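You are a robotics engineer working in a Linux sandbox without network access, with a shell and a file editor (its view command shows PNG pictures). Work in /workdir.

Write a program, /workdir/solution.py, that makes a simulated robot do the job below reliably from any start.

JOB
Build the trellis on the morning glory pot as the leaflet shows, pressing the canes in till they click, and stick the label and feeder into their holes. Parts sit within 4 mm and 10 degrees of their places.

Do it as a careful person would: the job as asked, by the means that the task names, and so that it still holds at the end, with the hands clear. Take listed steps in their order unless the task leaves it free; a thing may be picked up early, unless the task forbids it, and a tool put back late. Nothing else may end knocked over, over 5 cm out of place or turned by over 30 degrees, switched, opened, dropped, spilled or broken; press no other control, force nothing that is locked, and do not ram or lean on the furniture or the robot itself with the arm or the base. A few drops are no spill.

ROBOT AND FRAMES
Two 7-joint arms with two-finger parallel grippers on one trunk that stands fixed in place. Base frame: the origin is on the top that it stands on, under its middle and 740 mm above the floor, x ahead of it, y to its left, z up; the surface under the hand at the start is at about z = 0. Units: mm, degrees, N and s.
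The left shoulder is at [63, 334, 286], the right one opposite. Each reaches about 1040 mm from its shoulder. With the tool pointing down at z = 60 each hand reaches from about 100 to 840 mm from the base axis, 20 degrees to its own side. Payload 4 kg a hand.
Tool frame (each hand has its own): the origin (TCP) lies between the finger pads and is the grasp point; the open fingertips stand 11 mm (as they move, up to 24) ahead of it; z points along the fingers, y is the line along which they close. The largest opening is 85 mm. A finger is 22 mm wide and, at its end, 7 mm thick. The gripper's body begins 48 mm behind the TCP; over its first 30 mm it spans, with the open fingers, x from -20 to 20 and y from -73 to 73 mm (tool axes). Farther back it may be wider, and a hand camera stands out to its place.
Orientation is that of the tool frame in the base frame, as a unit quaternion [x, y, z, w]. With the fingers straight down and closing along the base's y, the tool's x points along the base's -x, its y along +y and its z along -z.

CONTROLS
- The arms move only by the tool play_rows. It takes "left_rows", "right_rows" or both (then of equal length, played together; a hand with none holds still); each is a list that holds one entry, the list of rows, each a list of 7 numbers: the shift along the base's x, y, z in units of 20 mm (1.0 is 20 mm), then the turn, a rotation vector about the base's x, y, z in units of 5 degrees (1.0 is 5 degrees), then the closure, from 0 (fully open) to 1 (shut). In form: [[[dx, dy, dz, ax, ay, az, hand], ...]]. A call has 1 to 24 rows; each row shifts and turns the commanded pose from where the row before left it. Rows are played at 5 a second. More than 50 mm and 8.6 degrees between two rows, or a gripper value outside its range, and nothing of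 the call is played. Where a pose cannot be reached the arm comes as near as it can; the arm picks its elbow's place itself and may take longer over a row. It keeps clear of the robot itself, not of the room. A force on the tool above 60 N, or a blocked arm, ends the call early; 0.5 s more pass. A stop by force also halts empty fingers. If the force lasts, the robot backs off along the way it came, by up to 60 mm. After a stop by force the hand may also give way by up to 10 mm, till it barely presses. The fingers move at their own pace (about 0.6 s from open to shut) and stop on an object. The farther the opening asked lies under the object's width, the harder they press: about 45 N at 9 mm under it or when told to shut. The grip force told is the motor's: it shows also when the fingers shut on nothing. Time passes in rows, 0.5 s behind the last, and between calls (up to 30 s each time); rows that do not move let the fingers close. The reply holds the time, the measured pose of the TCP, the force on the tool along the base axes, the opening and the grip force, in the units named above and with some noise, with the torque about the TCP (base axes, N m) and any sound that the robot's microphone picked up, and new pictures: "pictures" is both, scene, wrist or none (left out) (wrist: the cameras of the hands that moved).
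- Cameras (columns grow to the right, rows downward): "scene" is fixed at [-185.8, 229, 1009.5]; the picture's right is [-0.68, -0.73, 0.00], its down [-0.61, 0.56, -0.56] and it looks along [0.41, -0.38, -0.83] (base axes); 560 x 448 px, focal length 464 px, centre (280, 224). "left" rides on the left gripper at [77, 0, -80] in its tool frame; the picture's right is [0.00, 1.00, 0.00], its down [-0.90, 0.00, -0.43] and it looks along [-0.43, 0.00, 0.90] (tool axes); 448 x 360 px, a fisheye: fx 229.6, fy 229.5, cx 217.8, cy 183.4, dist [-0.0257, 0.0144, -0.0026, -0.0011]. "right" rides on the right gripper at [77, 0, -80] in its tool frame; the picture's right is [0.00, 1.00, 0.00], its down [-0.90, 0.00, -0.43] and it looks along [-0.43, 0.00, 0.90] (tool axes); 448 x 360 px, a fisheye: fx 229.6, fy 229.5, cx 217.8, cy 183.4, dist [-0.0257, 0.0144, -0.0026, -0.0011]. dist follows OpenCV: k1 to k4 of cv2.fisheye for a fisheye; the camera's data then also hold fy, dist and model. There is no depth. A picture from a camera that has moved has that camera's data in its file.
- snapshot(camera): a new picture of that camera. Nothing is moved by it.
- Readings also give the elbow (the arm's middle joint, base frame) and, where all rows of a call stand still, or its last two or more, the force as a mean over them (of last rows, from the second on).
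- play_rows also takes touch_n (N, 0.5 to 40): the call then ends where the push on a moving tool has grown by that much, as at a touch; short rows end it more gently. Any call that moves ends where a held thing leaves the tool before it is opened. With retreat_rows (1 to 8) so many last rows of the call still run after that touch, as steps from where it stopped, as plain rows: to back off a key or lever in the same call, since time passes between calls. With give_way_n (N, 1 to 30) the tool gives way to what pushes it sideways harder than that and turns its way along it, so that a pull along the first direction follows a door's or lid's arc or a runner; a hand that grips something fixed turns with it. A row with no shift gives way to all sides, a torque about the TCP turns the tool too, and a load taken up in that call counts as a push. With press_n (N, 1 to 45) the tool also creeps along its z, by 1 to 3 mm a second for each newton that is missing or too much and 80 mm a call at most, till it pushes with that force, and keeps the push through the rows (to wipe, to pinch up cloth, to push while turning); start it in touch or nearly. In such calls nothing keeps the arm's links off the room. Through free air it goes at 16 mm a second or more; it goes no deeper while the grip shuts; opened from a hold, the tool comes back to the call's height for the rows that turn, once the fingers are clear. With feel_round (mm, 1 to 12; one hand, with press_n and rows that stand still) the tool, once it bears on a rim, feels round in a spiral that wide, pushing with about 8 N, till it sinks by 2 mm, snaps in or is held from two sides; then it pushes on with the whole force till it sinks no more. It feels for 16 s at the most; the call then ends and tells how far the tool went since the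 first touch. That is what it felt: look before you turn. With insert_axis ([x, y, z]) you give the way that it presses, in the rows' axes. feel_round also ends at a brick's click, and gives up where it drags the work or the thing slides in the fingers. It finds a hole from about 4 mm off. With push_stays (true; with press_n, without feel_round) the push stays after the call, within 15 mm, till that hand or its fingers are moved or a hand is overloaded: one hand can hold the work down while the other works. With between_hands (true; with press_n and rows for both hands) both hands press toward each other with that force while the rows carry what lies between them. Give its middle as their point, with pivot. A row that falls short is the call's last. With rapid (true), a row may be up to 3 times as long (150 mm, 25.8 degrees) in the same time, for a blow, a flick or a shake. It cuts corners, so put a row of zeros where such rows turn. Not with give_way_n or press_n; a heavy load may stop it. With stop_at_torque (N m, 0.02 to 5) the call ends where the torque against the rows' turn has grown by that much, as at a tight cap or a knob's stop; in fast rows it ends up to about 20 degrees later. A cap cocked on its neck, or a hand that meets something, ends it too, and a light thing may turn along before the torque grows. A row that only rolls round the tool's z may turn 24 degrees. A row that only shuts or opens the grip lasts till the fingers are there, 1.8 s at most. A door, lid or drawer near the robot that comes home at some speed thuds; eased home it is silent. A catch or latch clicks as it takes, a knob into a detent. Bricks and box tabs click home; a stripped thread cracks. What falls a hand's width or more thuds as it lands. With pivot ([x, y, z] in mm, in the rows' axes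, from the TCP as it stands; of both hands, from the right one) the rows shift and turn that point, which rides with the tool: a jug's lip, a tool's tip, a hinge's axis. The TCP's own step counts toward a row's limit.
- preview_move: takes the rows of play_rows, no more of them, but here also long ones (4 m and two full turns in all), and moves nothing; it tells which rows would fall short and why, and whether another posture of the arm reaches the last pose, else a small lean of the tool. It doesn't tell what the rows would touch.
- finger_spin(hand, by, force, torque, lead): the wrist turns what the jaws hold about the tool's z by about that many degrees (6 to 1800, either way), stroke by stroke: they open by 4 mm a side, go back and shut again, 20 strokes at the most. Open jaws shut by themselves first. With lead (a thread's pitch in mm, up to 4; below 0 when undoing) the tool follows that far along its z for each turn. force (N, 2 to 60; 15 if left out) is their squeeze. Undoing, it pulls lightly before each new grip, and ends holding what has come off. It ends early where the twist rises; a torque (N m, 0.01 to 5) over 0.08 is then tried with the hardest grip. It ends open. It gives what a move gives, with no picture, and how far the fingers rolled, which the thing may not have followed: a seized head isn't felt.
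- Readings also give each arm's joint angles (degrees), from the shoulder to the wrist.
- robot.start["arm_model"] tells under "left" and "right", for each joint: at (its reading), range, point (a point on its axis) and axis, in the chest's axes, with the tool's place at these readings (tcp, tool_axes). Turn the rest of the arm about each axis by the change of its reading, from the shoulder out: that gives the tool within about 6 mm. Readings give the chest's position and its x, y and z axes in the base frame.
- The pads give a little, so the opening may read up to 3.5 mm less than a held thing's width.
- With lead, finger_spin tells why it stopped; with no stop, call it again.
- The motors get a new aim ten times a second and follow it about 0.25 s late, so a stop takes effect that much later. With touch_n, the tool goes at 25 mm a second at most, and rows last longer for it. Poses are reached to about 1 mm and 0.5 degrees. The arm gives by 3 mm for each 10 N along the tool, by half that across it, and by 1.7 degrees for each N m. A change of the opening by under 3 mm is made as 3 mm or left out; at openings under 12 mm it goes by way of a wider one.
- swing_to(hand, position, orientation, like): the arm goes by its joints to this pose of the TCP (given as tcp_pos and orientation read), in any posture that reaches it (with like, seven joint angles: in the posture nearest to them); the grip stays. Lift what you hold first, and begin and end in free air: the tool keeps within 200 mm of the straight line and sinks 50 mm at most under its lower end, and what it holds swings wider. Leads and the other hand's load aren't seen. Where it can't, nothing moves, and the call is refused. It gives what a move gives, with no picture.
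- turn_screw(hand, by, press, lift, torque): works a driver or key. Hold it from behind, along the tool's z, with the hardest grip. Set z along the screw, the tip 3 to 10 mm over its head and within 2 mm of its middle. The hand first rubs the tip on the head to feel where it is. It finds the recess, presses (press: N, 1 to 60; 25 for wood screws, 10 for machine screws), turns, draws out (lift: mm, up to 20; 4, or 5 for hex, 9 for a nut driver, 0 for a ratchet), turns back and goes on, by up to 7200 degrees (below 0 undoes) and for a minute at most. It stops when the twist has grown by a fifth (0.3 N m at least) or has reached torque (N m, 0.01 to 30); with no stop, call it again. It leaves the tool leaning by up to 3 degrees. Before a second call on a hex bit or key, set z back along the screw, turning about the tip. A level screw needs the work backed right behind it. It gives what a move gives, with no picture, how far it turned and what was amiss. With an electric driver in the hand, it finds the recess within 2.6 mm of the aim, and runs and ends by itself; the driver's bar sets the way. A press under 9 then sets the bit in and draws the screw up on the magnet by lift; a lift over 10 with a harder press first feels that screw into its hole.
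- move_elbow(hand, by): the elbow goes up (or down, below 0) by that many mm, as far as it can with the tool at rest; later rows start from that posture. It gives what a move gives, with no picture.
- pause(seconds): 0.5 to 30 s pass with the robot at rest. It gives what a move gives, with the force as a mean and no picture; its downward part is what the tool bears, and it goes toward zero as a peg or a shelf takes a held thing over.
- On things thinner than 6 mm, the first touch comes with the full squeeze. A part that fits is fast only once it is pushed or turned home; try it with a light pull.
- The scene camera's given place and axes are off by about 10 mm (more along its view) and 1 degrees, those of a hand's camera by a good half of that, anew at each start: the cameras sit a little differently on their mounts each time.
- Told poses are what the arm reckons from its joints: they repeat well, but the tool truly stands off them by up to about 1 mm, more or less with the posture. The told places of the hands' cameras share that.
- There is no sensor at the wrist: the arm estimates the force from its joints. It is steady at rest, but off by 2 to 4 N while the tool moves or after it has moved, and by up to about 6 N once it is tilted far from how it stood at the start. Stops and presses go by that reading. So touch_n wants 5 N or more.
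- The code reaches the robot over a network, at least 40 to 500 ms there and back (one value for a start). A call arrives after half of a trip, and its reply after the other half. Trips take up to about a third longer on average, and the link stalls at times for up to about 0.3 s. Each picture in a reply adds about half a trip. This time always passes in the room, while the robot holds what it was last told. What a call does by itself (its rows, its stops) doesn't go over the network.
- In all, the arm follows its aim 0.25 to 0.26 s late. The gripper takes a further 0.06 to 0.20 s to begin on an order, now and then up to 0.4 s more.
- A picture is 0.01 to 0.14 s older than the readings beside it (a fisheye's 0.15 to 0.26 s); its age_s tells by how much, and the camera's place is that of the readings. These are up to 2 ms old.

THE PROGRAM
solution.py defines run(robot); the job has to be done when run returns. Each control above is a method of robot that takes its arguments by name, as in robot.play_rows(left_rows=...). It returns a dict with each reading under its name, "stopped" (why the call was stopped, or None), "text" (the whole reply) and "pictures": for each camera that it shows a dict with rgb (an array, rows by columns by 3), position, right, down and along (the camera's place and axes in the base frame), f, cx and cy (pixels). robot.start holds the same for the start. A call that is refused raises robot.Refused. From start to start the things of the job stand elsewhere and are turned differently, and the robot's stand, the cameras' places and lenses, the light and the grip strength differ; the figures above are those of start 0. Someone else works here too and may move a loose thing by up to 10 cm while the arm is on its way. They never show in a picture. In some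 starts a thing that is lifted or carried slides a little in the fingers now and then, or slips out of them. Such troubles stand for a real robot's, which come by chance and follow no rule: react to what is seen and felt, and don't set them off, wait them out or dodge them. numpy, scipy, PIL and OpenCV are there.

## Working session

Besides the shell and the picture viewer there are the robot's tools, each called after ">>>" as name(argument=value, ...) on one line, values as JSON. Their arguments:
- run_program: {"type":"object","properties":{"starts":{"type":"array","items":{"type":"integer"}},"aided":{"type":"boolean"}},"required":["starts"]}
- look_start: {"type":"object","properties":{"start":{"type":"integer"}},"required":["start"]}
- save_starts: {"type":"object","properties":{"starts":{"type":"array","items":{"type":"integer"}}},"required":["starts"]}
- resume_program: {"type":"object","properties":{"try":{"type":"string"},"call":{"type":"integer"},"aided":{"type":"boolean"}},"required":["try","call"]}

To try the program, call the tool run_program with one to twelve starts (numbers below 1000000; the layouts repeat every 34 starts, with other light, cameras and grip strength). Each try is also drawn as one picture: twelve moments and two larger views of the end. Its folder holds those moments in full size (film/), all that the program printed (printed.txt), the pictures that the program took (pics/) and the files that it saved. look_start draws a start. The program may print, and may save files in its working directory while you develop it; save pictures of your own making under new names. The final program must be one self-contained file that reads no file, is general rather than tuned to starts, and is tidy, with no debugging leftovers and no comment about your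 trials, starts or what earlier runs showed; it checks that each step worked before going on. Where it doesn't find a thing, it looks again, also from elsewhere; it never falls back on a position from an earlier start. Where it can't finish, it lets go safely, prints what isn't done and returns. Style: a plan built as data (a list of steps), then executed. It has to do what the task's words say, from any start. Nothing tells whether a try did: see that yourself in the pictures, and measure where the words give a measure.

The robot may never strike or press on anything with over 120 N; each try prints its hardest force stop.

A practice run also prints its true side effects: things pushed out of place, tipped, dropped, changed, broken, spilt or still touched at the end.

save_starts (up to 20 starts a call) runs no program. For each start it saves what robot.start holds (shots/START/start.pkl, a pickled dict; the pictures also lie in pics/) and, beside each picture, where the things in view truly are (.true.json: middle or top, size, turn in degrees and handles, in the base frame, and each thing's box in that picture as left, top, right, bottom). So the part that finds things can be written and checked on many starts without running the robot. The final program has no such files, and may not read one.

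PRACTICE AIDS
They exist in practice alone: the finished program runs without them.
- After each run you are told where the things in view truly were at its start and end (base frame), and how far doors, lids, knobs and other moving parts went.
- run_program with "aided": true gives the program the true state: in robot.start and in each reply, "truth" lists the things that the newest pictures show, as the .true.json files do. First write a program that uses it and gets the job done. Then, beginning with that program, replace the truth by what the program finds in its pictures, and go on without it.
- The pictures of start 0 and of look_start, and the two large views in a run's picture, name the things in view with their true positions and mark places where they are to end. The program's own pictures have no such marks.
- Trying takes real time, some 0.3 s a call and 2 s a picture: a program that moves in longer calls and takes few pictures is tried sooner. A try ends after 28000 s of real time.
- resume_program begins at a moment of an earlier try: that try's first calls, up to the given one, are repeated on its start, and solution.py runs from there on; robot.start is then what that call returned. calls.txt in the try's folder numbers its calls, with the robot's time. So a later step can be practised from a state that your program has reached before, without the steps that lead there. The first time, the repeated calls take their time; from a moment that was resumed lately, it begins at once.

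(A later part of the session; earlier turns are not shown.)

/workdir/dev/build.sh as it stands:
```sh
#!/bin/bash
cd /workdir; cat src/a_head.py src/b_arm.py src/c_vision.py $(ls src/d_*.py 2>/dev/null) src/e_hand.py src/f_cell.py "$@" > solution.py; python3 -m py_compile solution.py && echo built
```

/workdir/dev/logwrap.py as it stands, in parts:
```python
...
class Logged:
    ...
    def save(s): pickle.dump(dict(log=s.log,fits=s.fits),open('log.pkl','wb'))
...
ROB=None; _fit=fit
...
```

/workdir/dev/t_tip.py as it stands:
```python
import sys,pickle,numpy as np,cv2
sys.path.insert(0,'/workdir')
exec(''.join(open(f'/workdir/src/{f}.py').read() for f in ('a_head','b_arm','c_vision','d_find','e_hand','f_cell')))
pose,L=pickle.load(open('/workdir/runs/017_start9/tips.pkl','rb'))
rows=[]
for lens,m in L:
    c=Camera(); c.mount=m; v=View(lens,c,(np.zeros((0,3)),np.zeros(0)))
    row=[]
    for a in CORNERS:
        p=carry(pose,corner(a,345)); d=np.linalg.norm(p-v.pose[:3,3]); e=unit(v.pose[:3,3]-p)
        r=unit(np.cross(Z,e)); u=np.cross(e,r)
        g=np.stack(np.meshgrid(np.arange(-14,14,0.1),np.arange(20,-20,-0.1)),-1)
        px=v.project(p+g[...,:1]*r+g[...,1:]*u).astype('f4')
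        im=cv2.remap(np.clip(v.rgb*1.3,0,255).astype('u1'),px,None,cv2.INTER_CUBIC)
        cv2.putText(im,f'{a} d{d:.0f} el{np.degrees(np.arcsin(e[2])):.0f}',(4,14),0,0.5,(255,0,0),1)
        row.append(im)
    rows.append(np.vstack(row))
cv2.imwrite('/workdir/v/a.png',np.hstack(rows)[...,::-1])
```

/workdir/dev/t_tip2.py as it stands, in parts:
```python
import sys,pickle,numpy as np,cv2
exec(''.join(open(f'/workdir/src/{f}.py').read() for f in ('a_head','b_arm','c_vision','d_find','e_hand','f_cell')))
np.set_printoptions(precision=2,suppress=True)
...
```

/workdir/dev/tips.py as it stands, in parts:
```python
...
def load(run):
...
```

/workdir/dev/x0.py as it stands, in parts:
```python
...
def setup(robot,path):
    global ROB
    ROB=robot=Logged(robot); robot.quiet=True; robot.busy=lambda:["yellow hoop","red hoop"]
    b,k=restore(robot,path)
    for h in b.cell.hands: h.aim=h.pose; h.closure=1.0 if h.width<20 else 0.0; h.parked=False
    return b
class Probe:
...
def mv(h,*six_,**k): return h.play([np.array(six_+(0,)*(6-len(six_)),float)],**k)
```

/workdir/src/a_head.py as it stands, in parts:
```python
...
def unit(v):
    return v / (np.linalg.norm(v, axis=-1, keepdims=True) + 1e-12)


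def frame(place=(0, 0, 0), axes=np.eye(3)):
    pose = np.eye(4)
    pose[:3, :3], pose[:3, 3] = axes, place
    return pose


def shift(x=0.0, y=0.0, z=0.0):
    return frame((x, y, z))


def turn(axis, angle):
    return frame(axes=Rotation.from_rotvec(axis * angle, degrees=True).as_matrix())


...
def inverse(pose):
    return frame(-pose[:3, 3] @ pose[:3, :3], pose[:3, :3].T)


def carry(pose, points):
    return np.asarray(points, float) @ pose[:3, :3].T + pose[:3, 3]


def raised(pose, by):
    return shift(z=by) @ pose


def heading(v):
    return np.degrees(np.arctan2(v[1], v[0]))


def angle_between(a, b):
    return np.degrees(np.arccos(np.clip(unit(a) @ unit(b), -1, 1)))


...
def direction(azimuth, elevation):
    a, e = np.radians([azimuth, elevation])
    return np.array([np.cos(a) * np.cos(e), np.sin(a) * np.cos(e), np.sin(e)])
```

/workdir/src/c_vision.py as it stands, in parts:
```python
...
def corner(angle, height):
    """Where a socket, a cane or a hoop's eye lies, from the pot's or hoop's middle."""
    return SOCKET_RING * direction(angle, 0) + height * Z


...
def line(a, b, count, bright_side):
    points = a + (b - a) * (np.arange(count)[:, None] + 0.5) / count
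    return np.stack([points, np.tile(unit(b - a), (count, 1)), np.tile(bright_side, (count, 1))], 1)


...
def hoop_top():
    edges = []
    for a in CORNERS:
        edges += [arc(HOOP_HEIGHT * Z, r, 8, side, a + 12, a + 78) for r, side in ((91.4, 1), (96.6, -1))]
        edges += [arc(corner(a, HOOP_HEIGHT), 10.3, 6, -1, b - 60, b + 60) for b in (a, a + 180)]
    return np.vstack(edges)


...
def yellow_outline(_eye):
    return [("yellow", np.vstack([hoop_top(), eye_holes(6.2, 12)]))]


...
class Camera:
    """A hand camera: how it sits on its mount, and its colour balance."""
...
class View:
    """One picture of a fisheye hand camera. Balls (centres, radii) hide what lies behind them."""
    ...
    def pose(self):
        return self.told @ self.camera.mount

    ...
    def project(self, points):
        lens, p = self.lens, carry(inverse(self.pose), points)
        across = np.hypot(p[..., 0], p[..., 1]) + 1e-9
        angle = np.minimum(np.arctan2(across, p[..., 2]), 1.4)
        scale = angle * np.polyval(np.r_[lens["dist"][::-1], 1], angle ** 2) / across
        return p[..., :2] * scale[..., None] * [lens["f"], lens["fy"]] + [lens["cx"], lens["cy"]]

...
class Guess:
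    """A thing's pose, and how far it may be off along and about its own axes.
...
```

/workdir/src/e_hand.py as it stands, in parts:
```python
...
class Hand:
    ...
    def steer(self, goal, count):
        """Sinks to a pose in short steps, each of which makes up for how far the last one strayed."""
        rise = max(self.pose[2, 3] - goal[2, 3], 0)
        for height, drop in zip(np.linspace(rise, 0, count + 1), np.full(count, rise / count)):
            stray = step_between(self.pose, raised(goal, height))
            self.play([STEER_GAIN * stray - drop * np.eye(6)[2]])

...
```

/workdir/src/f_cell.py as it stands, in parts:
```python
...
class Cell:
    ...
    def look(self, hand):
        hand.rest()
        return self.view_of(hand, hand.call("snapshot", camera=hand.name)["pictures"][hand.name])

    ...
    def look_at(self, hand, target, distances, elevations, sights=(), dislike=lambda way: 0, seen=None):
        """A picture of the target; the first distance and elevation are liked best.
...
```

>>> resume_program(try="012_start9", call=454, aided=true)

```text
start 9: the program ran to its end; ended at 1006 s after 47 calls; force stops 0; side effects: none; picture: runs/018_start9/film.png
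truly, at the start (base frame, mm): yellow hoop middle [146.0, -654.0, 6.0], turned -46.0 degrees; red hoop middle [584.0, -800.0, 6.0], turned 26.0 degrees; plant label middle [483.0, -557.0, 51.0], turned -77.0 degrees; plant feeder middle [497.0, -617.0, 62.0], turned -77.0 degrees; green cane middle [151.0, -176.0, 17.0], turned -172.0 degrees; green cane middle [193.0, -171.0, 17.0], turned 8.0 degrees; green cane middle [237.0, -165.0, 17.0], turned 8.0 degrees; green cane middle [280.0, -159.0, 17.0], turned 8.0 degrees; morning glory pot middle [405.0, -410.0, 106.0], turned -90.0 degrees; label block middle [490.0, -586.0, 18.0], turned -77.0 degrees; trellis leaflet middle [600.0, -79.0, 133.0], turned -85.0 degrees
truly, at the end (base frame, mm): yellow hoop middle [405.0, -410.0, 347.0], turned -91.0 degrees; red hoop middle [584.0, -800.0, 6.0], turned 26.0 degrees; plant label middle [364.0, -390.0, 115.0], turned -91.0 degrees; plant feeder middle [380.0, -448.0, 126.0], turned -7.0 degrees; green cane middle [339.0, -344.0, 223.0], turned -104.0 degrees; green cane middle [471.0, -477.0, 223.0], turned 71.0 degrees; green cane middle [338.0, -476.0, 223.0], turned 73.0 degrees; green cane middle [472.0, -344.0, 223.0], turned -60.0 degrees; morning glory pot middle [405.0, -410.0, 106.0], turned -90.0 degrees; label block middle [490.0, -586.0, 18.0], turned -77.0 degrees
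start F [-2.9 -0.4  1. ] hoop [ 404.9 -410.   342.4] -0.71 tips [ 404.9 -410.3] -0.25 eyes [ 0.4 -0.7  1.7] [0.8 0.7 2.2] [ 0.7 -0.3  3.1] [-0.9  0.1  2.7] ct [0, 0, 0, 0] ([405.0, -410.0, 106.0], -90.0, 0)
released F [-2.7 -0.4  1.2] hoop [ 404.9 -410.2  340.5] -0.74 tips [ 404.8 -410.3] -0.27 eyes [ 0.3 -0.9 -0.8] [ 0.9  0.5 -0.1] [ 0.5 -0.4  1.8] [-0.8 -0.   1. ] ct [0, 0, 0, 0] ([405.0, -410.0, 106.0], -90.0, 0)
[{'name': 'yellow hoop', 'centre': [405.0, -410.0, 347.0], 'size': [193.0, 193.0, 12.0], 'yaw': -91.0, 'tilt': 1, 'foot_top_z': [339.0, 355.0]}]
released F [-2.7 -0.4  1.2] hoop [ 405.  -410.2  340.5] -0.77 tips [ 404.8 -410.3] -0.26 eyes [ 0.4 -0.7 -0.9] [ 0.8  0.6 -0.1] [ 0.7 -0.8  1.8] [-0.9 -0.1  1. ] ct [0, 0, 0, 0] ([405.0, -410.0, 106.0], -90.0, 0)
[{'name': 'yellow hoop', 'centre': [405.0, -410.0, 347.0], 'size': [193.0, 193.0, 12.0], 'yaw': -91.0, 'tilt': 1, 'foot_top_z': [339.0, 355.0]}]
released F [-2.8 -0.3  1.2] hoop [ 404.9 -410.2  340.4] -0.74 tips [ 404.8 -410.3] -0.24 eyes [ 0.3 -0.8 -0.9] [ 0.6  0.8 -0.1] [0.1 0.4 1.7] [-0.8 -0.   0.9] ct [0, 0, 0, 0] ([405.0, -410.0, 106.0], -90.0, 0)
[{'name': 'yellow hoop', 'centre': [405.0, -410.0, 347.0], 'size': [193.0, 193.0, 12.0], 'yaw': -91.0, 'tilt': 1, 'foot_top_z': [339.0, 355.0]}]
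wide F [-2.8 -0.3  1.1] hoop [ 405.  -410.3  340.5] -0.76 tips [ 404.8 -410.3] -0.25 eyes [ 0.3 -0.9 -0.9] [ 0.7  0.7 -0.1] [0.1 1.  1.9] [-0.7 -0.1  1.1] ct [0, 0, 0, 0] ([405.0, -410.0, 106.0], -90.0, 0)
away F [-1.9 -0.8 -2.3] hoop [ 404.8 -410.1  340.5] -0.73 tips [ 404.6 -410.2] -0.32 eyes [ 0.2 -0.4 -1. ] [ 0.7  0.5 -0.1] [1.4 0.6 2. ] [-0.6 -0.2  1.1] ct [0, 0, 0, 0] ([405.0, -410.0, 106.0], -90.0, 0)
[{'name': 'yellow hoop', 'centre': [405.0, -410.0, 347.0], 'size': [193.0, 193.0, 12.0], 'yaw': -91.0, 'tilt': 1, 'foot_top_z': [339.0, 355.0]}]
```

```bash
cd /workdir && export OMP_NUM_THREADS=1 OPENBLAS_NUM_THREADS=1 && sed -i 's#runs/017_start9#runs/"+sys.argv[1]+"#; s#open(./workdir/runs/"#open("/workdir/runs/"#; s#/tips.pkl.,#/tips.pkl",#' dev/t_tip.py && grep tips.pkl dev/t_tip.py && python3 dev/t_tip.py 018_start9
```

```text
pose,L=pickle.load(open("/workdir/runs/"+sys.argv[1]+"/tips.pkl",'rb'))
```

View /workdir/v/a.png

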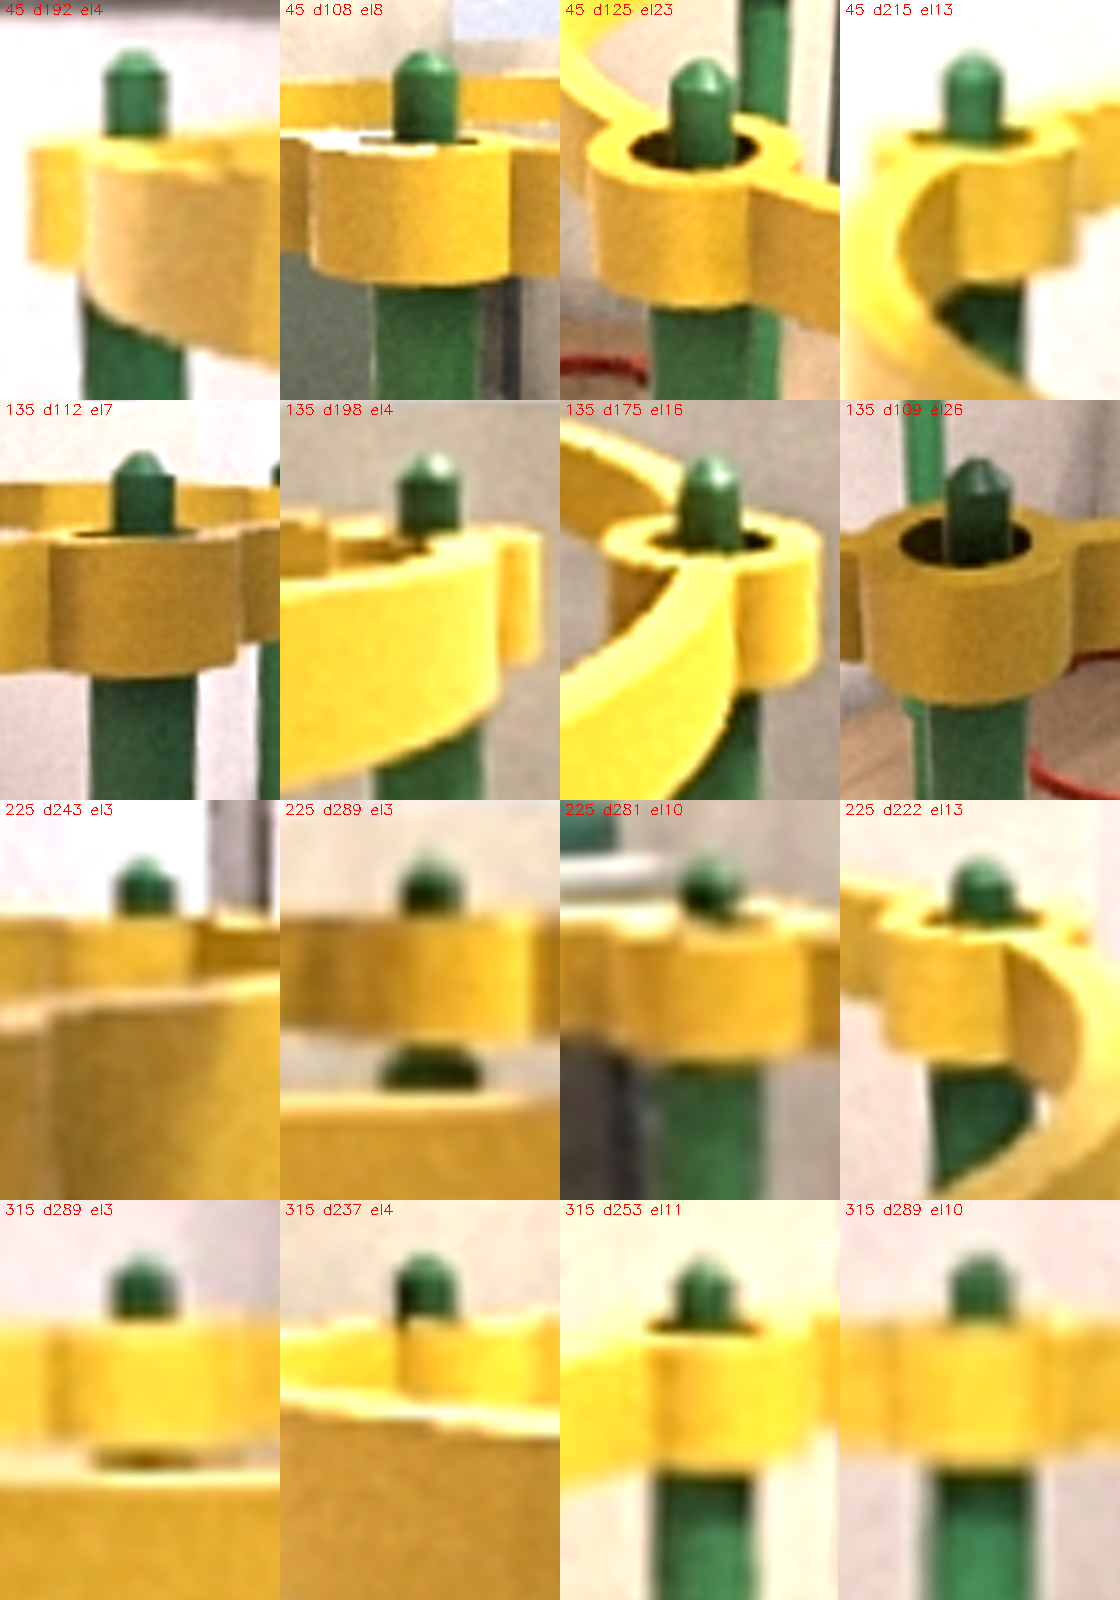

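```bash
cd /workdir && sed -i 's/arc(corner(a, HOOP_HEIGHT), 10.3, 6/arc(corner(a, HOOP_HEIGHT), 10.4, 6/; s/eye_holes(6.2, 12)/eye_holes(6.4, 12)/' src/c_vision.py && cat > dev/x1.py <<'E'
def run(robot):
    b=setup(robot,'/workdir/runs/012_start9/state7.pkl'); L,R=b.cell.hands; c=b.cell
    P=Probe(b,R,'yellow',b.cell.things['pot'],shift(405.3,-409.8,348)@turn(Z,-0.7))
    P('start'); R.load='yellow'; R.grasp=P.grasp
    R.line(raised(R.aim,25),4)
    top=P.pot@frame(corner(315,85))
    seat=shift(*carry(P.pot,2*corner(315,0))[:2],340)@turn(Z,heading(P.pot[:2,0]))
    R.line(raised(seat@R.grasp,30),15)
    c.look_at(L,carry(top,265*Z),(150,180,220,260),(40,30,50),[carry(top,285*Z)])
    S=dict(top=top,grasp=R.grasp)
    def Q(tag):
        V=[c.look(h) for h in c.hands]
        t,g=_fit(V,[Guess('top',S['top'],(2,2,0.3,0,0,0)),Guess('yellow',R.pose@inverse(S['grasp']),(4,4,8,3,3,2))],4,stray=0.7)
        S['top']=t.pose; S['grasp']=inverse(g.pose)@R.pose
        e=carry(g.pose,corner(135,0))-carry(t.pose,255*Z)
        print(tag,'F',R.force,'T',R.readings['right_wrist_torque'],'eye',e,'near z %.1f'%(carry(g.pose,corner(270,0))[2]-340),'top',t.pose[:2,3],'sup %.2f %.2f'%(t.support,g.support))
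        return e
    e=Q('over')
    R.steer(shift(-e[0],-e[1],4-e[2])@R.pose,6); e=Q('in')
    R.steer(shift(-e[0],-e[1],2-e[2])@R.pose,2); e=Q('in')
    for k in range(8):
        mv(R,0,0,-2); e=Q('down')
    for k in range(6):
        mv(R,0,0,3); e=Q('up')
    ROB.save()
E
dev/build.sh src/g_job.py dev/logwrap.py dev/x0.py dev/x1.py
```

```text
built
```

>>> resume_program(try="012_start9", call=454, aided=true)

```text
start 9: the program ran to its end; ended at 1011 s after 101 calls; force stops 0; side effects: mg low is still touched; picture: runs/019_start9/film.png
truly, at the start (base frame, mm): yellow hoop middle [146.0, -654.0, 6.0], turned -46.0 degrees; red hoop middle [584.0, -800.0, 6.0], turned 26.0 degrees; plant label middle [483.0, -557.0, 51.0], turned -77.0 degrees; plant feeder middle [497.0, -617.0, 62.0], turned -77.0 degrees; green cane middle [151.0, -176.0, 17.0], turned -172.0 degrees; green cane middle [193.0, -171.0, 17.0], turned 8.0 degrees; green cane middle [237.0, -165.0, 17.0], turned 8.0 degrees; green cane middle [280.0, -159.0, 17.0], turned 8.0 degrees; morning glory pot middle [405.0, -410.0, 106.0], turned -90.0 degrees; label block middle [490.0, -586.0, 18.0], turned -77.0 degrees; trellis leaflet middle [600.0, -79.0, 133.0], turned -85.0 degrees
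truly, at the end (base frame, mm): yellow hoop middle [540.0, -546.0, 352.0], turned -90.0 degrees; red hoop middle [584.0, -800.0, 6.0], turned 26.0 degrees; plant label middle [364.0, -390.0, 115.0], turned -91.0 degrees; plant feeder middle [380.0, -448.0, 126.0], turned -7.0 degrees; green cane middle [339.0, -344.0, 223.0], turned -104.0 degrees; green cane middle [471.0, -477.0, 223.0], turned 71.0 degrees; green cane middle [338.0, -476.0, 223.0], turned 73.0 degrees; green cane middle [472.0, -344.0, 223.0], turned -60.0 degrees; morning glory pot middle [405.0, -410.0, 106.0], turned -90.0 degrees; label block middle [490.0, -586.0, 18.0], turned -77.0 degrees
start F [-2.9 -0.4  1. ] hoop [ 405.  -410.   342.3] -0.71 tips [ 404.8 -410.2] -0.25 eyes [ 0.4 -0.7  1.6] [0.8 0.8 2.2] [ 0.9 -0.3  3. ] [-0.8  0.2  2.5] ct [0, 0, 0, 0] ([405.0, -410.0, 106.0], -90.0, 0)
over F [-2.2  0.5 -1.9] T [-0.11, -0.28, 0.12] eye [-0.65  0.02 30.58] near z 29.7 top [ 471.2  -476.95] sup 0.73 0.87
in F [-0.8  1.6 -1.4] T [-0.18, -0.16, 0.2] eye [-2.5   1.99  2.05] near z 1.5 top [ 473.69 -479.04] sup 0.45 0.87
in F [-1.7  0.4 -0.3] T [-0.08, -0.24, 0.19] eye [-1.08  1.19  1.23] near z 1.0 top [ 475.01 -480.14] sup 0.39 0.88
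down F [-1.2 -0.3  0.8] T [0.11, -0.19, 0.29] eye [ 0.25  0.18 -0.48] near z -0.3 top [ 473.76 -479.27] sup 0.48 0.89
down F [-2.3  0.3 -1.4] T [-0.06, -0.39, 0.22] eye [ 0.77 -0.55 -1.56] near z -2.2 top [ 473.19 -478.57] sup 0.45 0.88
down F [-1.2 -0.4  0.3] T [0.26, -0.22, 0.12] eye [ 0.7  -0.51 -1.75] near z -4.1 top [ 472.71 -478.61] sup 0.48 0.86
down F [-0.9 -0.8  0.5] T [0.27, -0.16, 0.15] eye [ 0.49 -0.22 -1.54] near z -5.3 top [ 472.98 -478.5 ] sup 0.48 0.85
down F [-2.1 -1.1  0.8] T [0.38, -0.32, 0.2] eye [ 0.38 -0.11 -1.31] near z -7.1 top [ 472.74 -478.29] sup 0.55 0.84
down F [-0.6 -0.1  0.8] T [0.3, -0.05, 0.23] eye [-0.01  0.19 -1.43] near z -9.7 top [ 473.19 -478.65] sup 0.55 0.83
down F [-0.7  0.1  1.5] T [0.45, 0.01, 0.3] eye [ 0.37 -0.14 -1.4 ] near z -11.4 top [ 473.09 -478.7 ] sup 0.52 0.85
down F [-0.7  0.2  1.1] T [0.41, -0.01, 0.25] eye [ 0.18  0.2  -1.26] near z -12.7 top [ 473.13 -478.61] sup 0.55 0.85
up F [-1.5  0.2 -0.9] T [0.18, -0.1, 0.02] eye [ 0.34 -0.29 -1.48] near z -10.5 top [ 472.88 -478.43] sup 0.48 0.87
up F [-2.2  0.6 -1.7] T [-0.07, -0.22, 0.05] eye [ 0.28 -0.59 -1.51] near z -7.8 top [ 472.84 -478.33] sup 0.55 0.83
up F [-2.   0.1 -3.1] T [-0.11, -0.27, 0.01] eye [-0.45  0.13 -0.3 ] near z -5.2 top [ 473.52 -479.15] sup 0.55 0.85
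up F [-1.9 -1.8 -2. ] T [0.19, -0.22, -0.03] eye [-2.38  1.41  2.28] near z -2.5 top [ 475.43 -480.61] sup 0.30 0.87
up F [-1.5 -0.1 -2.8] T [-0.05, -0.21, -0.02] eye [-4.31  3.87  5.14] near z 0.9 top [ 477.37 -482.9 ] sup 0.12 0.83
up F [-0.5 -0.5 -1.6] T [0.08, -0.02, -0.04] eye [-6.91  4.82  7.53] near z 3.9 top [ 479.96 -483.96] sup 0.03 0.87
```

```bash
cd /workdir && cat > dev/x1.py <<'E'
def run(robot):
    b=setup(robot,'/workdir/runs/012_start9/state7.pkl'); L,R=b.cell.hands; c=b.cell
    P=Probe(b,R,'yellow',b.cell.things['pot'],shift(405.3,-409.8,348)@turn(Z,-0.7))
    P('start'); R.load='yellow'; R.grasp=P.grasp
    R.line(raised(R.aim,25),4)
    top=P.pot@frame(corner(315,85))
    seat=shift(*carry(P.pot,2*corner(315,0))[:2],340)@turn(Z,heading(P.pot[:2,0]))
    R.line(raised(seat@R.grasp,30),15)
    c.look_at(L,carry(top,265*Z),(150,180,220,260),(40,30,50),[carry(top,285*Z)])
    S=dict(top=top,grasp=R.grasp,fix=False)
    def Q(tag):
        V=[c.look(h) for h in c.hands]
        t,g=_fit(V,[Guess('top',S['top'],(0,0,0,0,0,0) if S['fix'] else (2,2,0.3,0,0,0)),Guess('yellow',R.pose@inverse(S['grasp']),(4,4,8,3,3,2))],4,stray=0.7)
        S['top']=t.pose; S['grasp']=inverse(g.pose)@R.pose; S['fix']=True
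        e=carry(g.pose,corner(135,0))-carry(t.pose,255*Z)
        print(tag,'F',R.force,'T',R.readings['right_wrist_torque'],'eye',e,'near z %.1f'%(carry(g.pose,corner(270,0))[2]-340),'top',t.pose[:2,3],'sup %.2f %.2f'%(t.support,g.support))
        return e
    e=Q('over')
    R.steer(shift(-e[0],-e[1],4-e[2])@R.pose,6); e=Q('in')
    R.steer(shift(-e[0],-e[1],2-e[2])@R.pose,2); e=Q('in')
    for k in range(6):
        R.steer(shift(-e[0],-e[1],-2)@R.pose,2); e=Q('down')
    for k in range(5):
        mv(R,0,0,3); e=Q('up')
    ROB.save()
E
dev/build.sh src/g_job.py dev/logwrap.py dev/x0.py dev/x1.py
```

```text
built
```

>>> resume_program(try="012_start9", call=454, aided=true)

```text
start 9: the program ran to its end; ended at 1005 s after 91 calls; force stops 0; side effects: mg low is still touched; picture: runs/020_start9/film.png
truly, at the start (base frame, mm): yellow hoop middle [146.0, -654.0, 6.0], turned -46.0 degrees; red hoop middle [584.0, -800.0, 6.0], turned 26.0 degrees; plant label middle [483.0, -557.0, 51.0], turned -77.0 degrees; plant feeder middle [497.0, -617.0, 62.0], turned -77.0 degrees; green cane middle [151.0, -176.0, 17.0], turned -172.0 degrees; green cane middle [193.0, -171.0, 17.0], turned 8.0 degrees; green cane middle [237.0, -165.0, 17.0], turned 8.0 degrees; green cane middle [280.0, -159.0, 17.0], turned 8.0 degrees; morning glory pot middle [405.0, -410.0, 106.0], turned -90.0 degrees; label block middle [490.0, -586.0, 18.0], turned -77.0 degrees; trellis leaflet middle [600.0, -79.0, 133.0], turned -85.0 degrees
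truly, at the end (base frame, mm): yellow hoop middle [538.0, -544.0, 347.0], turned -90.0 degrees; red hoop middle [584.0, -800.0, 6.0], turned 26.0 degrees; plant label middle [364.0, -390.0, 115.0], turned -91.0 degrees; plant feeder middle [380.0, -448.0, 126.0], turned -7.0 degrees; green cane middle [339.0, -344.0, 223.0], turned -104.0 degrees; green cane middle [472.0, -477.0, 223.0], turned 71.0 degrees; green cane middle [339.0, -476.0, 223.0], turned 73.0 degrees; green cane middle [472.0, -344.0, 223.0], turned -60.0 degrees; morning glory pot middle [405.0, -410.0, 106.0], turned -90.0 degrees; label block middle [490.0, -586.0, 18.0], turned -77.0 degrees; trellis leaflet middle [600.0, -79.0, 133.0], turned -85.0 degrees
start F [-2.9 -0.4  1. ] hoop [ 405.  -410.   342.3] -0.71 tips [ 404.8 -410.2] -0.25 eyes [ 0.4 -0.7  1.6] [0.8 0.8 2.2] [ 0.9 -0.3  3. ] [-0.8  0.2  2.5] ct [0, 0, 0, 0] ([405.0, -410.0, 106.0], -90.0, 0)
over F [-2.2  1.4 -1.6] T [-0.25, -0.21, 0.16] eye [-1.68  0.7  29.89] near z 29.4 top [ 471.39 -477.48] sup 0.79 0.80
in F [-0.5 -1.  -1.9] T [0.06, -0.17, 0.36] eye [-0.01  1.05  2.99] near z 2.1 top [ 471.39 -477.48] sup 0.45 0.81
in F [-2.4 -1.1 -1.9] T [0.09, -0.41, 0.25] eye [0.58 0.15 1.56] near z 0.7 top [ 471.39 -477.48] sup 0.45 0.80
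down F [-1.1  0.5  0.4] T [-0.07, -0.16, 0.26] eye [ 0.5  -0.66 -0.7 ] near z -1.4 top [ 471.39 -477.48] sup 0.45 0.79
down F [ 0.6 -0.2  0.2] T [0.14, 0.02, 0.17] eye [-0.   -0.43 -0.65] near z -2.6 top [ 471.39 -477.48] sup 0.58 0.79
down F [ 0.4 -1.5  1.6] T [0.16, -0.01, 0.31] eye [-0.04 -0.29 -0.93] near z -4.6 top [ 471.39 -477.48] sup 0.45 0.77
down F [-0.9 -1.1  1.9] T [0.24, -0.15, 0.28] eye [-0.05 -0.01 -0.95] near z -6.5 top [ 471.39 -477.48] sup 0.45 0.75
down F [-1.3 -1.3  2.4] T [0.26, -0.19, 0.32] eye [-0.29  0.29 -0.78] near z -8.8 top [ 471.39 -477.48] sup 0.55 0.75
down F [-2.5  0.   2.5] T [0.42, -0.25, 0.34] eye [-0.22  0.34 -1.16] near z -11.6 top [ 471.39 -477.48] sup 0.52 0.75
up F [-1.  -0.5  0.5] T [0.34, -0.09, 0.15] eye [-0.28  0.16 -1.22] near z -9.2 top [ 471.39 -477.48] sup 0.45 0.75
up F [-1.2 -0.2 -0.3] T [0.1, -0.16, 0.08] eye [-0.14 -0.08 -1.33] near z -5.6 top [ 471.39 -477.48] sup 0.52 0.78
up F [-0.7  0.4 -2.9] T [-0.08, -0.15, 0.03] eye [-0.04 -0.13 -1.17] near z -2.7 top [ 471.39 -477.48] sup 0.45 0.78
up F [-1.5 -1.  -3.7] T [0.05, -0.24, 0.02] eye [-0.07 -0.02 -0.97] near z 0.0 top [ 471.39 -477.48] sup 0.45 0.81
up F [-2.9  0.6 -3.5] T [-0.14, -0.3, 0.08] eye [ 0.   -0.35 -1.  ] near z 3.3 top [ 471.39 -477.48] sup 0.52 0.82
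```

```bash
cd /workdir && cat > dev/x1.py <<'E'
def run(robot):
    b=setup(robot,'/workdir/runs/012_start9/state7.pkl'); L,R=b.cell.hands; c=b.cell
    P=Probe(b,R,'yellow',b.cell.things['pot'],shift(405.3,-409.8,348)@turn(Z,-0.7))
    P('start')
    def go(dx,dy,yaw,n=3):
        goal=shift(P.pot[0,3]+dx,P.pot[1,3]+dy,347)@turn(Z,heading(P.pot[:2,0])+yaw)@P.grasp
        R.line(goal,1.0); R.steer(goal,1)
    go(0,0,0); P('centre')
    for a in (0,180,90,270,45,225,135,315):
        d=4.5*direction(a,0); go(d[0],d[1],0); P(f'dir {a}')
        print('     rel',(P.hoop[:2,3]-P.pot[:2,3]),'along %.2f'%((P.hoop[:3,3]-P.pot[:3,3])@direction(a,0)),'yaw %.2f'%(heading(P.hoop[:2,0])-heading(P.pot[:2,0])))
        go(0,0,0)
    for y in (2.8,-2.8):
        go(0,0,y); P(f'yaw {y}')
        print('     rel',(P.hoop[:2,3]-P.pot[:2,3]),'yaw %.2f'%(heading(P.hoop[:2,0])-heading(P.pot[:2,0])))
        go(0,0,0)
    ROB.save()
E
dev/build.sh src/g_job.py dev/logwrap.py dev/x0.py dev/x1.py
```

```text
built
```

>>> resume_program(try="012_start9", call=454, aided=true)

```text
start 9: the program ran to its end; ended at 1008 s after 90 calls; force stops 0; side effects: mg low is still touched; picture: runs/021_start9/film.png
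truly, at the start (base frame, mm): yellow hoop middle [146.0, -654.0, 6.0], turned -46.0 degrees; red hoop middle [584.0, -800.0, 6.0], turned 26.0 degrees; plant label middle [483.0, -557.0, 51.0], turned -77.0 degrees; plant feeder middle [497.0, -617.0, 62.0], turned -77.0 degrees; green cane middle [151.0, -176.0, 17.0], turned -172.0 degrees; green cane middle [193.0, -171.0, 17.0], turned 8.0 degrees; green cane middle [237.0, -165.0, 17.0], turned 8.0 degrees; green cane middle [280.0, -159.0, 17.0], turned 8.0 degrees; morning glory pot middle [405.0, -410.0, 106.0], turned -90.0 degrees; label block middle [490.0, -586.0, 18.0], turned -77.0 degrees; trellis leaflet middle [600.0, -79.0, 133.0], turned -85.0 degrees
truly, at the end (base frame, mm): yellow hoop middle [405.0, -413.0, 354.0], turned -91.0 degrees; red hoop middle [584.0, -800.0, 6.0], turned 26.0 degrees; plant label middle [363.0, -393.0, 115.0], turned -91.0 degrees; plant feeder middle [379.0, -451.0, 126.0], turned -7.0 degrees; green cane middle [339.0, -346.0, 223.0], turned -104.0 degrees; green cane middle [470.0, -480.0, 223.0], turned 71.0 degrees; green cane middle [337.0, -479.0, 223.0], turned 72.0 degrees; green cane middle [472.0, -347.0, 223.0], turned -60.0 degrees; morning glory pot middle [404.0, -413.0, 106.0], turned -91.0 degrees; label block middle [490.0, -586.0, 18.0], turned -77.0 degrees
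0, 0)
dir 0 F [-3.4  0.1 -1.8] hoop [ 408.6 -410.2  347. ] -0.11 tips [ 404.8 -410.6] -0.38 eyes [ 3.2 -0.1  6.9] [ 4.4 -1.2  7.3] [3.8 1.4 7. ] [3.1 1.1 6.6] ct [0, 0, 0, 0] ([405.0, -410.0, 106.0], -90.0, 0)
     rel [3.73 0.36] along 3.73 yaw 0.27
dir 180 F [ 1.6 -0.5 -1.5] hoop [ 400.9 -411.2  347.6] -0.92 tips [ 404.5 -411.3] -1.05 eyes [-4.  -0.5  7.9] [-3.7 -0.2  7.8] [-3.5  0.1  7.3] [-4.   0.8  7.4] ct [0, 0, 0, 0] ([405.0, -411.0, 106.0], -91.0, 0)
     rel [-3.59  0.1 ] along 3.59 yaw 0.13
dir 90 F [-0.5 -1.4 -1. ] hoop [ 404.1 -407.5  348. ] -1.06 tips [ 404.5 -410.9] -1.03 eyes [-0.7  2.9  8.1] [-0.8  3.9  8.1] [0.6 2.  7.9] [-0.8  3.7  7.9] ct [0, 0, 0, 0] ([405.0, -411.0, 106.0], -91.0, 0)
     rel [-0.38  3.38] along 3.38 yaw -0.04
dir 270 F [-0.1  2.8 -1.1] hoop [ 404.3 -415.2  347.2] -1.01 tips [ 404.5 -411.8] -1.12 eyes [-0.6 -4.   7.7] [-0.2 -3.8  7.6] [ 0.  -3.   6.7] [-0.7 -2.5  6.8] ct [0, 0, 0, 0] ([405.0, -411.0, 106.0], -91.0, 0)
     rel [-0.17 -3.4 ] along 3.40 yaw 0.11
dir 45 F [ 0.  -1.  -0.4] hoop [ 407.2 -409.3  347. ] -0.97 tips [ 404.5 -411.1] -1.2 eyes [2.2 1.5 7.3] [1.9 2.1 7.3] [3.6 0.8 6.7] [2.5 2.5 6.8] ct [0, 0, 0, 0] ([405.0, -411.0, 106.0], -91.0, 0)
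     rel [2.69 1.8 ] along 3.17 yaw 0.23
dir 225 F [ 2.   1.6 -1.3] hoop [ 401.9 -414.2  347.1] -1.4 tips [ 404.5 -411.8] -1.56 eyes [-3.1 -2.4  7. ] [-3.  -2.2  7.2] [-2.7 -1.9  7.1] [-2.9 -1.7  6.9] ct [0, 0, 0, 0] ([405.0, -411.0, 106.0], -91.0, 0)
     rel [-2.56 -2.35] along 3.47 yaw 0.16
dir 135 F [ 2.  -1.9 -0.9] hoop [ 401.5 -409.2  346.8] -1.82 tips [ 404.1 -411.4] -1.79 eyes [-3.   1.4  6.6] [-2.8  2.3  7.3] [-2.6  3.3  7. ] [-3.1  2.6  6.2] ct [0, 0, 0, 0] ([405.0, -412.0, 106.0], -92.0, 0)
     rel [-2.61  2.22] along 3.41 yaw -0.03
dir 315 F [-2.6  2.9 -1.1] hoop [ 406.2 -415.2  346.9] -1.21 tips [ 404.5 -412.8] -1.47 eyes [ 1.1 -3.1  7.4] [ 2.7 -4.4  7.1] [ 1.8 -2.4  6.5] [ 1.  -1.1  6.7] ct [0, 0, 0, 0] ([405.0, -412.0, 106.0], -91.0, 0)
     rel [ 1.61 -2.38] along 2.82 yaw 0.26
yaw 2.8 F [-1.  -3.1 -1.4] hoop [ 404.2 -413.3  347.5] 1.57 tips [ 404.6 -413.2] -0.31 eyes [-2.9  1.6  7.3] [-4.  -0.6  7.4] [ 2.2 -2.1  7.7] [1.1 2.7 7.7] ct [0, 0, 0, 0] ([405.0, -413.0, 106.0], -90.0, 0)
     rel [-0.42 -0.12] yaw 1.87
yaw -2.8 F [-0.6  0.3 -4. ] hoop [ 403.3 -413.8  347.8] -2.37 tips [ 403.9 -413.1] -1.01 eyes [ 0.5 -2.8  8.2] [1.2 0.4 8.1] [-2.   0.3  7.5] [-2.8 -1.5  7.6] ct [0, 0, 0, 0] ([404.0, -413.0, 106.0], -91.0, 0)
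     rel [-0.6  -0.69] yaw -1.36
```

```bash
cd /workdir && export OMP_NUM_THREADS=1 OPENBLAS_NUM_THREADS=1 && cat > dev/t_eye.py <<'E'
import sys,pickle,numpy as np,cv2
exec(''.join(open(f'/workdir/src/{f}.py').read() for f in ('a_head','b_arm','c_vision','d_find','e_hand','f_cell')))
d=pickle.load(open(f'/workdir/runs/{sys.argv[1]}/log.pkl','rb')); st=pickle.load(open('/workdir/runs/012_start9/state7.pkl','rb'))
M={'left':st['hands'][0]['mount'],'right':st['hands'][1]['mount']}
p=np.array(eval(sys.argv[2]),float); cols={'left':[],'right':[]}
for n,cam,lens,T in d['log'][eval(sys.argv[3])]:
    c=Camera(); c.mount=M[cam]; v=View(lens,c,(np.array([[0,0,-999.]]),np.array([1.])))
    dd=np.linalg.norm(p-v.pose[:3,3]); e=unit(v.pose[:3,3]-p)
    r=unit(np.cross(Z,e)); u=np.cross(e,r)
    g=np.stack(np.meshgrid(np.arange(-16,16,0.12),np.arange(20,-20,-0.12)),-1)
    px=v.project(p+g[...,:1]*r+g[...,1:]*u).astype('f4')
    im=cv2.remap(np.clip(v.rgb*1.1,0,255).astype('u1'),px,None,cv2.INTER_CUBIC)
    cv2.putText(im,f'{n} d{dd:.0f} az{heading(e):.0f} el{np.degrees(np.arcsin(e[2])):.0f}',(4,14),0,0.5,(255,0,0),1)
    cols[cam].append(im)
k=min(map(len,cols.values()))
cv2.imwrite('/workdir/v/a.png',np.vstack([np.hstack(c[:k]) for c in cols.values()])[...,::-1])
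E
python3 dev/t_eye.py 020_start9 "(471.4,-477.2,346)" "slice(5,19)"
```

```text
(no output)
```

View /workdir/v/a.png

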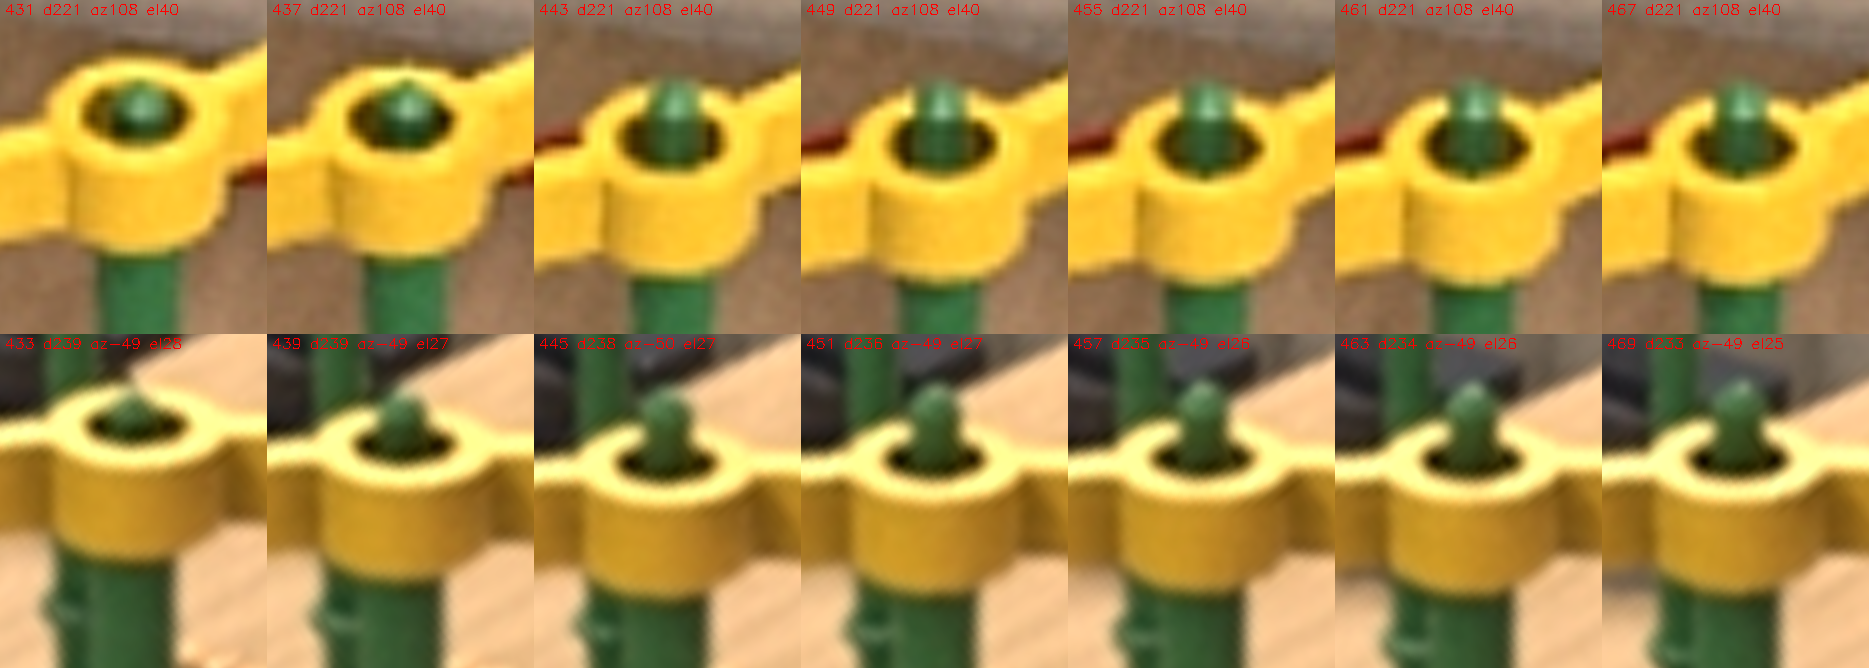

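```bash
cd /workdir && cat > dev/x1.py <<'E'
def run(robot):
    b=setup(robot,'/workdir/runs/012_start9/state7.pkl'); L,R=b.cell.hands; c=b.cell
    P=Probe(b,R,'yellow',b.cell.things['pot'],shift(405.3,-409.8,348)@turn(Z,-0.7))
    P('start'); R.load='yellow'; R.grasp=P.grasp
    R.line(raised(R.aim,25),4)
    top=P.pot@frame(corner(45,85))
    seat=shift(*carry(P.pot,2*corner(45,0))[:2],340)@turn(Z,heading(P.pot[:2,0]))
    R.line(raised(seat@R.grasp,30),15)
    c.look_at(L,carry(top,265*Z),(150,180,220,260),(30,20,40),[carry(top,285*Z)])
    S=dict(top=top,grasp=R.grasp,fix=False)
    def Q(tag):
        V=[c.look(h) for h in c.hands]
        t,g=_fit(V,[Guess('top',S['top'],(0,0,0,0,0,0) if S['fix'] else (1,1,0.3,0,0,0)),Guess('yellow',R.pose@inverse(S['grasp']),(4,4,8,3,3,2))],4,stray=0.7)
        S['top']=t.pose; S['grasp']=inverse(g.pose)@R.pose; S['fix']=True
        e=carry(g.pose,corner(225,0))-carry(t.pose,255*Z)
        print(tag,'F',R.force,'T',R.readings['right_wrist_torque'],'eye',e,'near z %.1f'%(carry(g.pose,corner(262,0))[2]-340),'tilt %.1f'%angle_between(g.pose[:3,2],Z),'top',t.pose[:2,3],'sup %.2f %.2f'%(t.support,g.support))
        return e
    e=Q('over')
    R.steer(shift(-e[0],-e[1],4-e[2])@R.pose,6); e=Q('in')
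    R.steer(shift(-e[0],-e[1],2-e[2])@R.pose,2); e=Q('in')
    for k in range(12):
        mv(R,0,0,-2); e=Q('down')
    for k in range(4):
        mv(R,0,0,3); e=Q('up')
    ROB.save()
E
dev/build.sh src/g_job.py dev/logwrap.py dev/x0.py dev/x1.py
```

```text
built
```

>>> resume_program(try="012_start9", call=454, aided=true)

```text
start 9: the program ran to its end; ended at 1009 s after 109 calls; force stops 0; side effects: mg low is still touched; picture: runs/022_start9/film.png
truly, at the start (base frame, mm): yellow hoop middle [146.0, -654.0, 6.0], turned -46.0 degrees; red hoop middle [584.0, -800.0, 6.0], turned 26.0 degrees; plant label middle [483.0, -557.0, 51.0], turned -77.0 degrees; plant feeder middle [497.0, -617.0, 62.0], turned -77.0 degrees; green cane middle [151.0, -176.0, 17.0], turned -172.0 degrees; green cane middle [193.0, -171.0, 17.0], turned 8.0 degrees; green cane middle [237.0, -165.0, 17.0], turned 8.0 degrees; green cane middle [280.0, -159.0, 17.0], turned 8.0 degrees; morning glory pot middle [405.0, -410.0, 106.0], turned -90.0 degrees; label block middle [490.0, -586.0, 18.0], turned -77.0 degrees; trellis leaflet middle [600.0, -79.0, 133.0], turned -85.0 degrees
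truly, at the end (base frame, mm): yellow hoop middle [537.0, -277.0, 335.0], turned -89.0 degrees; red hoop middle [584.0, -800.0, 6.0], turned 26.0 degrees; plant label middle [364.0, -390.0, 115.0], turned -91.0 degrees; plant feeder middle [380.0, -448.0, 126.0], turned -7.0 degrees; green cane middle [339.0, -344.0, 223.0], turned -104.0 degrees; green cane middle [471.0, -477.0, 223.0], turned 71.0 degrees; green cane middle [338.0, -477.0, 223.0], turned 73.0 degrees; green cane middle [471.0, -344.0, 223.0], turned -60.0 degrees; morning glory pot middle [405.0, -410.0, 106.0], turned -90.0 degrees; label block middle [490.0, -586.0, 18.0], turned -77.0 degrees; trellis leaflet middle [600.0, -79.0, 133.0], turned -85.0 degrees
] [ 0.8 -0.3  3. ] [-0.8  0.2  2.5] ct [0, 0, 0, 0] ([405.0, -410.0, 106.0], -90.0, 0)
over F [-2.1 -1.2 -1.6] T [0.15, -0.39, 0.16] eye [ 1.83 -1.6  30.68] near z 30.4 tilt 0.3 top [ 470.35 -343.11] sup 0.47 0.67
in F [-1.6 -0.9  0.3] T [0.03, -0.22, 0.21] eye [-0.58  0.72  3.26] near z 3.0 tilt 0.3 top [ 470.35 -343.11] sup 0.00 0.77
in F [-1.5 -0.7 -1. ] T [0.09, -0.18, 0.24] eye [ 0.1  -0.05  1.77] near z 1.5 tilt 0.4 top [ 470.35 -343.11] sup 0.07 0.75
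down F [-1.6 -0.9  0.6] T [0.17, -0.15, 0.25] eye [-0.09 -0.09 -0.36] near z -0.7 tilt 0.3 top [ 470.35 -343.11] sup 0.07 0.76
down F [-1.  -0.9  1.9] T [0.18, -0.04, 0.2] eye [-0.07 -0.07 -1.15] near z -1.8 tilt 0.4 top [ 470.35 -343.11] sup 0.13 0.78
down F [-1.4 -1.5  2.2] T [0.23, -0.15, 0.19] eye [-0.18 -0.1  -1.52] near z -3.8 tilt 1.8 top [ 470.35 -343.11] sup 0.07 0.74
down F [-1.5 -1.3  2.2] T [0.24, -0.14, 0.18] eye [ 0.12 -0.27 -1.12] near z -4.2 tilt 2.6 top [ 470.35 -343.11] sup 0.13 0.72
down F [-2.1 -2.5  2.9] T [0.44, -0.14, 0.24] eye [-0.04 -0.21 -1.08] near z -5.7 tilt 4.1 top [ 470.35 -343.11] sup 0.00 0.72
down F [-2.8 -2.6  3. ] T [0.49, -0.22, 0.23] eye [ 0.15 -0.16 -1.18] near z -7.2 tilt 5.4 top [ 470.35 -343.11] sup 0.00 0.69
down F [-2.4 -1.9  4.7] T [0.39, -0.14, 0.23] eye [ 0.38 -0.29 -1.37] near z -8.9 tilt 7.0 top [ 470.35 -343.11] sup 0.00 0.62
down F [-2.2 -1.6  3.7] T [0.34, -0.14, 0.25] eye [ 0.39 -0.33 -1.22] near z -10.5 tilt 8.8 top [ 470.35 -343.11] sup 0.07 0.55
down F [-1.6 -1.3  4.1] T [0.3, -0.03, 0.24] eye [ 0.32 -0.19 -1.07] near z -11.8 tilt 10.2 top [ 470.35 -343.11] sup 0.00 0.58
down F [-1.4 -1.1  5.3] T [0.29, 0.04, 0.23] eye [-0.02 -0.07 -1.75] near z -13.5 tilt 11.2 top [ 470.35 -343.11] sup 0.00 0.56
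down F [-1.  -0.8  6.5] T [0.31, 0.18, 0.23] eye [ 0.14 -0.14 -1.67] near z -14.7 tilt 12.5 top [ 470.35 -343.11] sup 0.00 0.55
down F [-2.4  0.5  7.7] T [0.11, 0.11, 0.24] eye [ 0.72 -0.42 -1.35] near z -15.8 tilt 14.0 top [ 470.35 -343.11] sup 0.00 0.51
up F [-3.3  1.3  3.2] T [0.05, -0.05, 0.21] eye [ 0.76 -0.66 -1.91] near z -16.4 tilt 14.0 top [ 470.35 -343.11] sup 0.00 0.51
up F [-2.1  0.5 -3.7] T [-0.06, -0.33, 0.17] eye [ 0.77 -0.82 -1.8 ] near z -15.6 tilt 13.5 top [ 470.35 -343.11] sup 0.00 0.51
up F [-2.2  0.3 -7.5] T [-0.18, -0.47, 0.08] eye [ 0.98 -1.16 -1.71] near z -13.5 tilt 11.7 top [ 470.35 -343.11] sup 0.00 0.55
up F [-0.8  0.3 -8.3] T [-0.27, -0.38, 0.05] eye [ 0.48 -0.77 -1.14] near z -10.5 tilt 9.5 top [ 470.35 -343.11] sup 0.00 0.66
```

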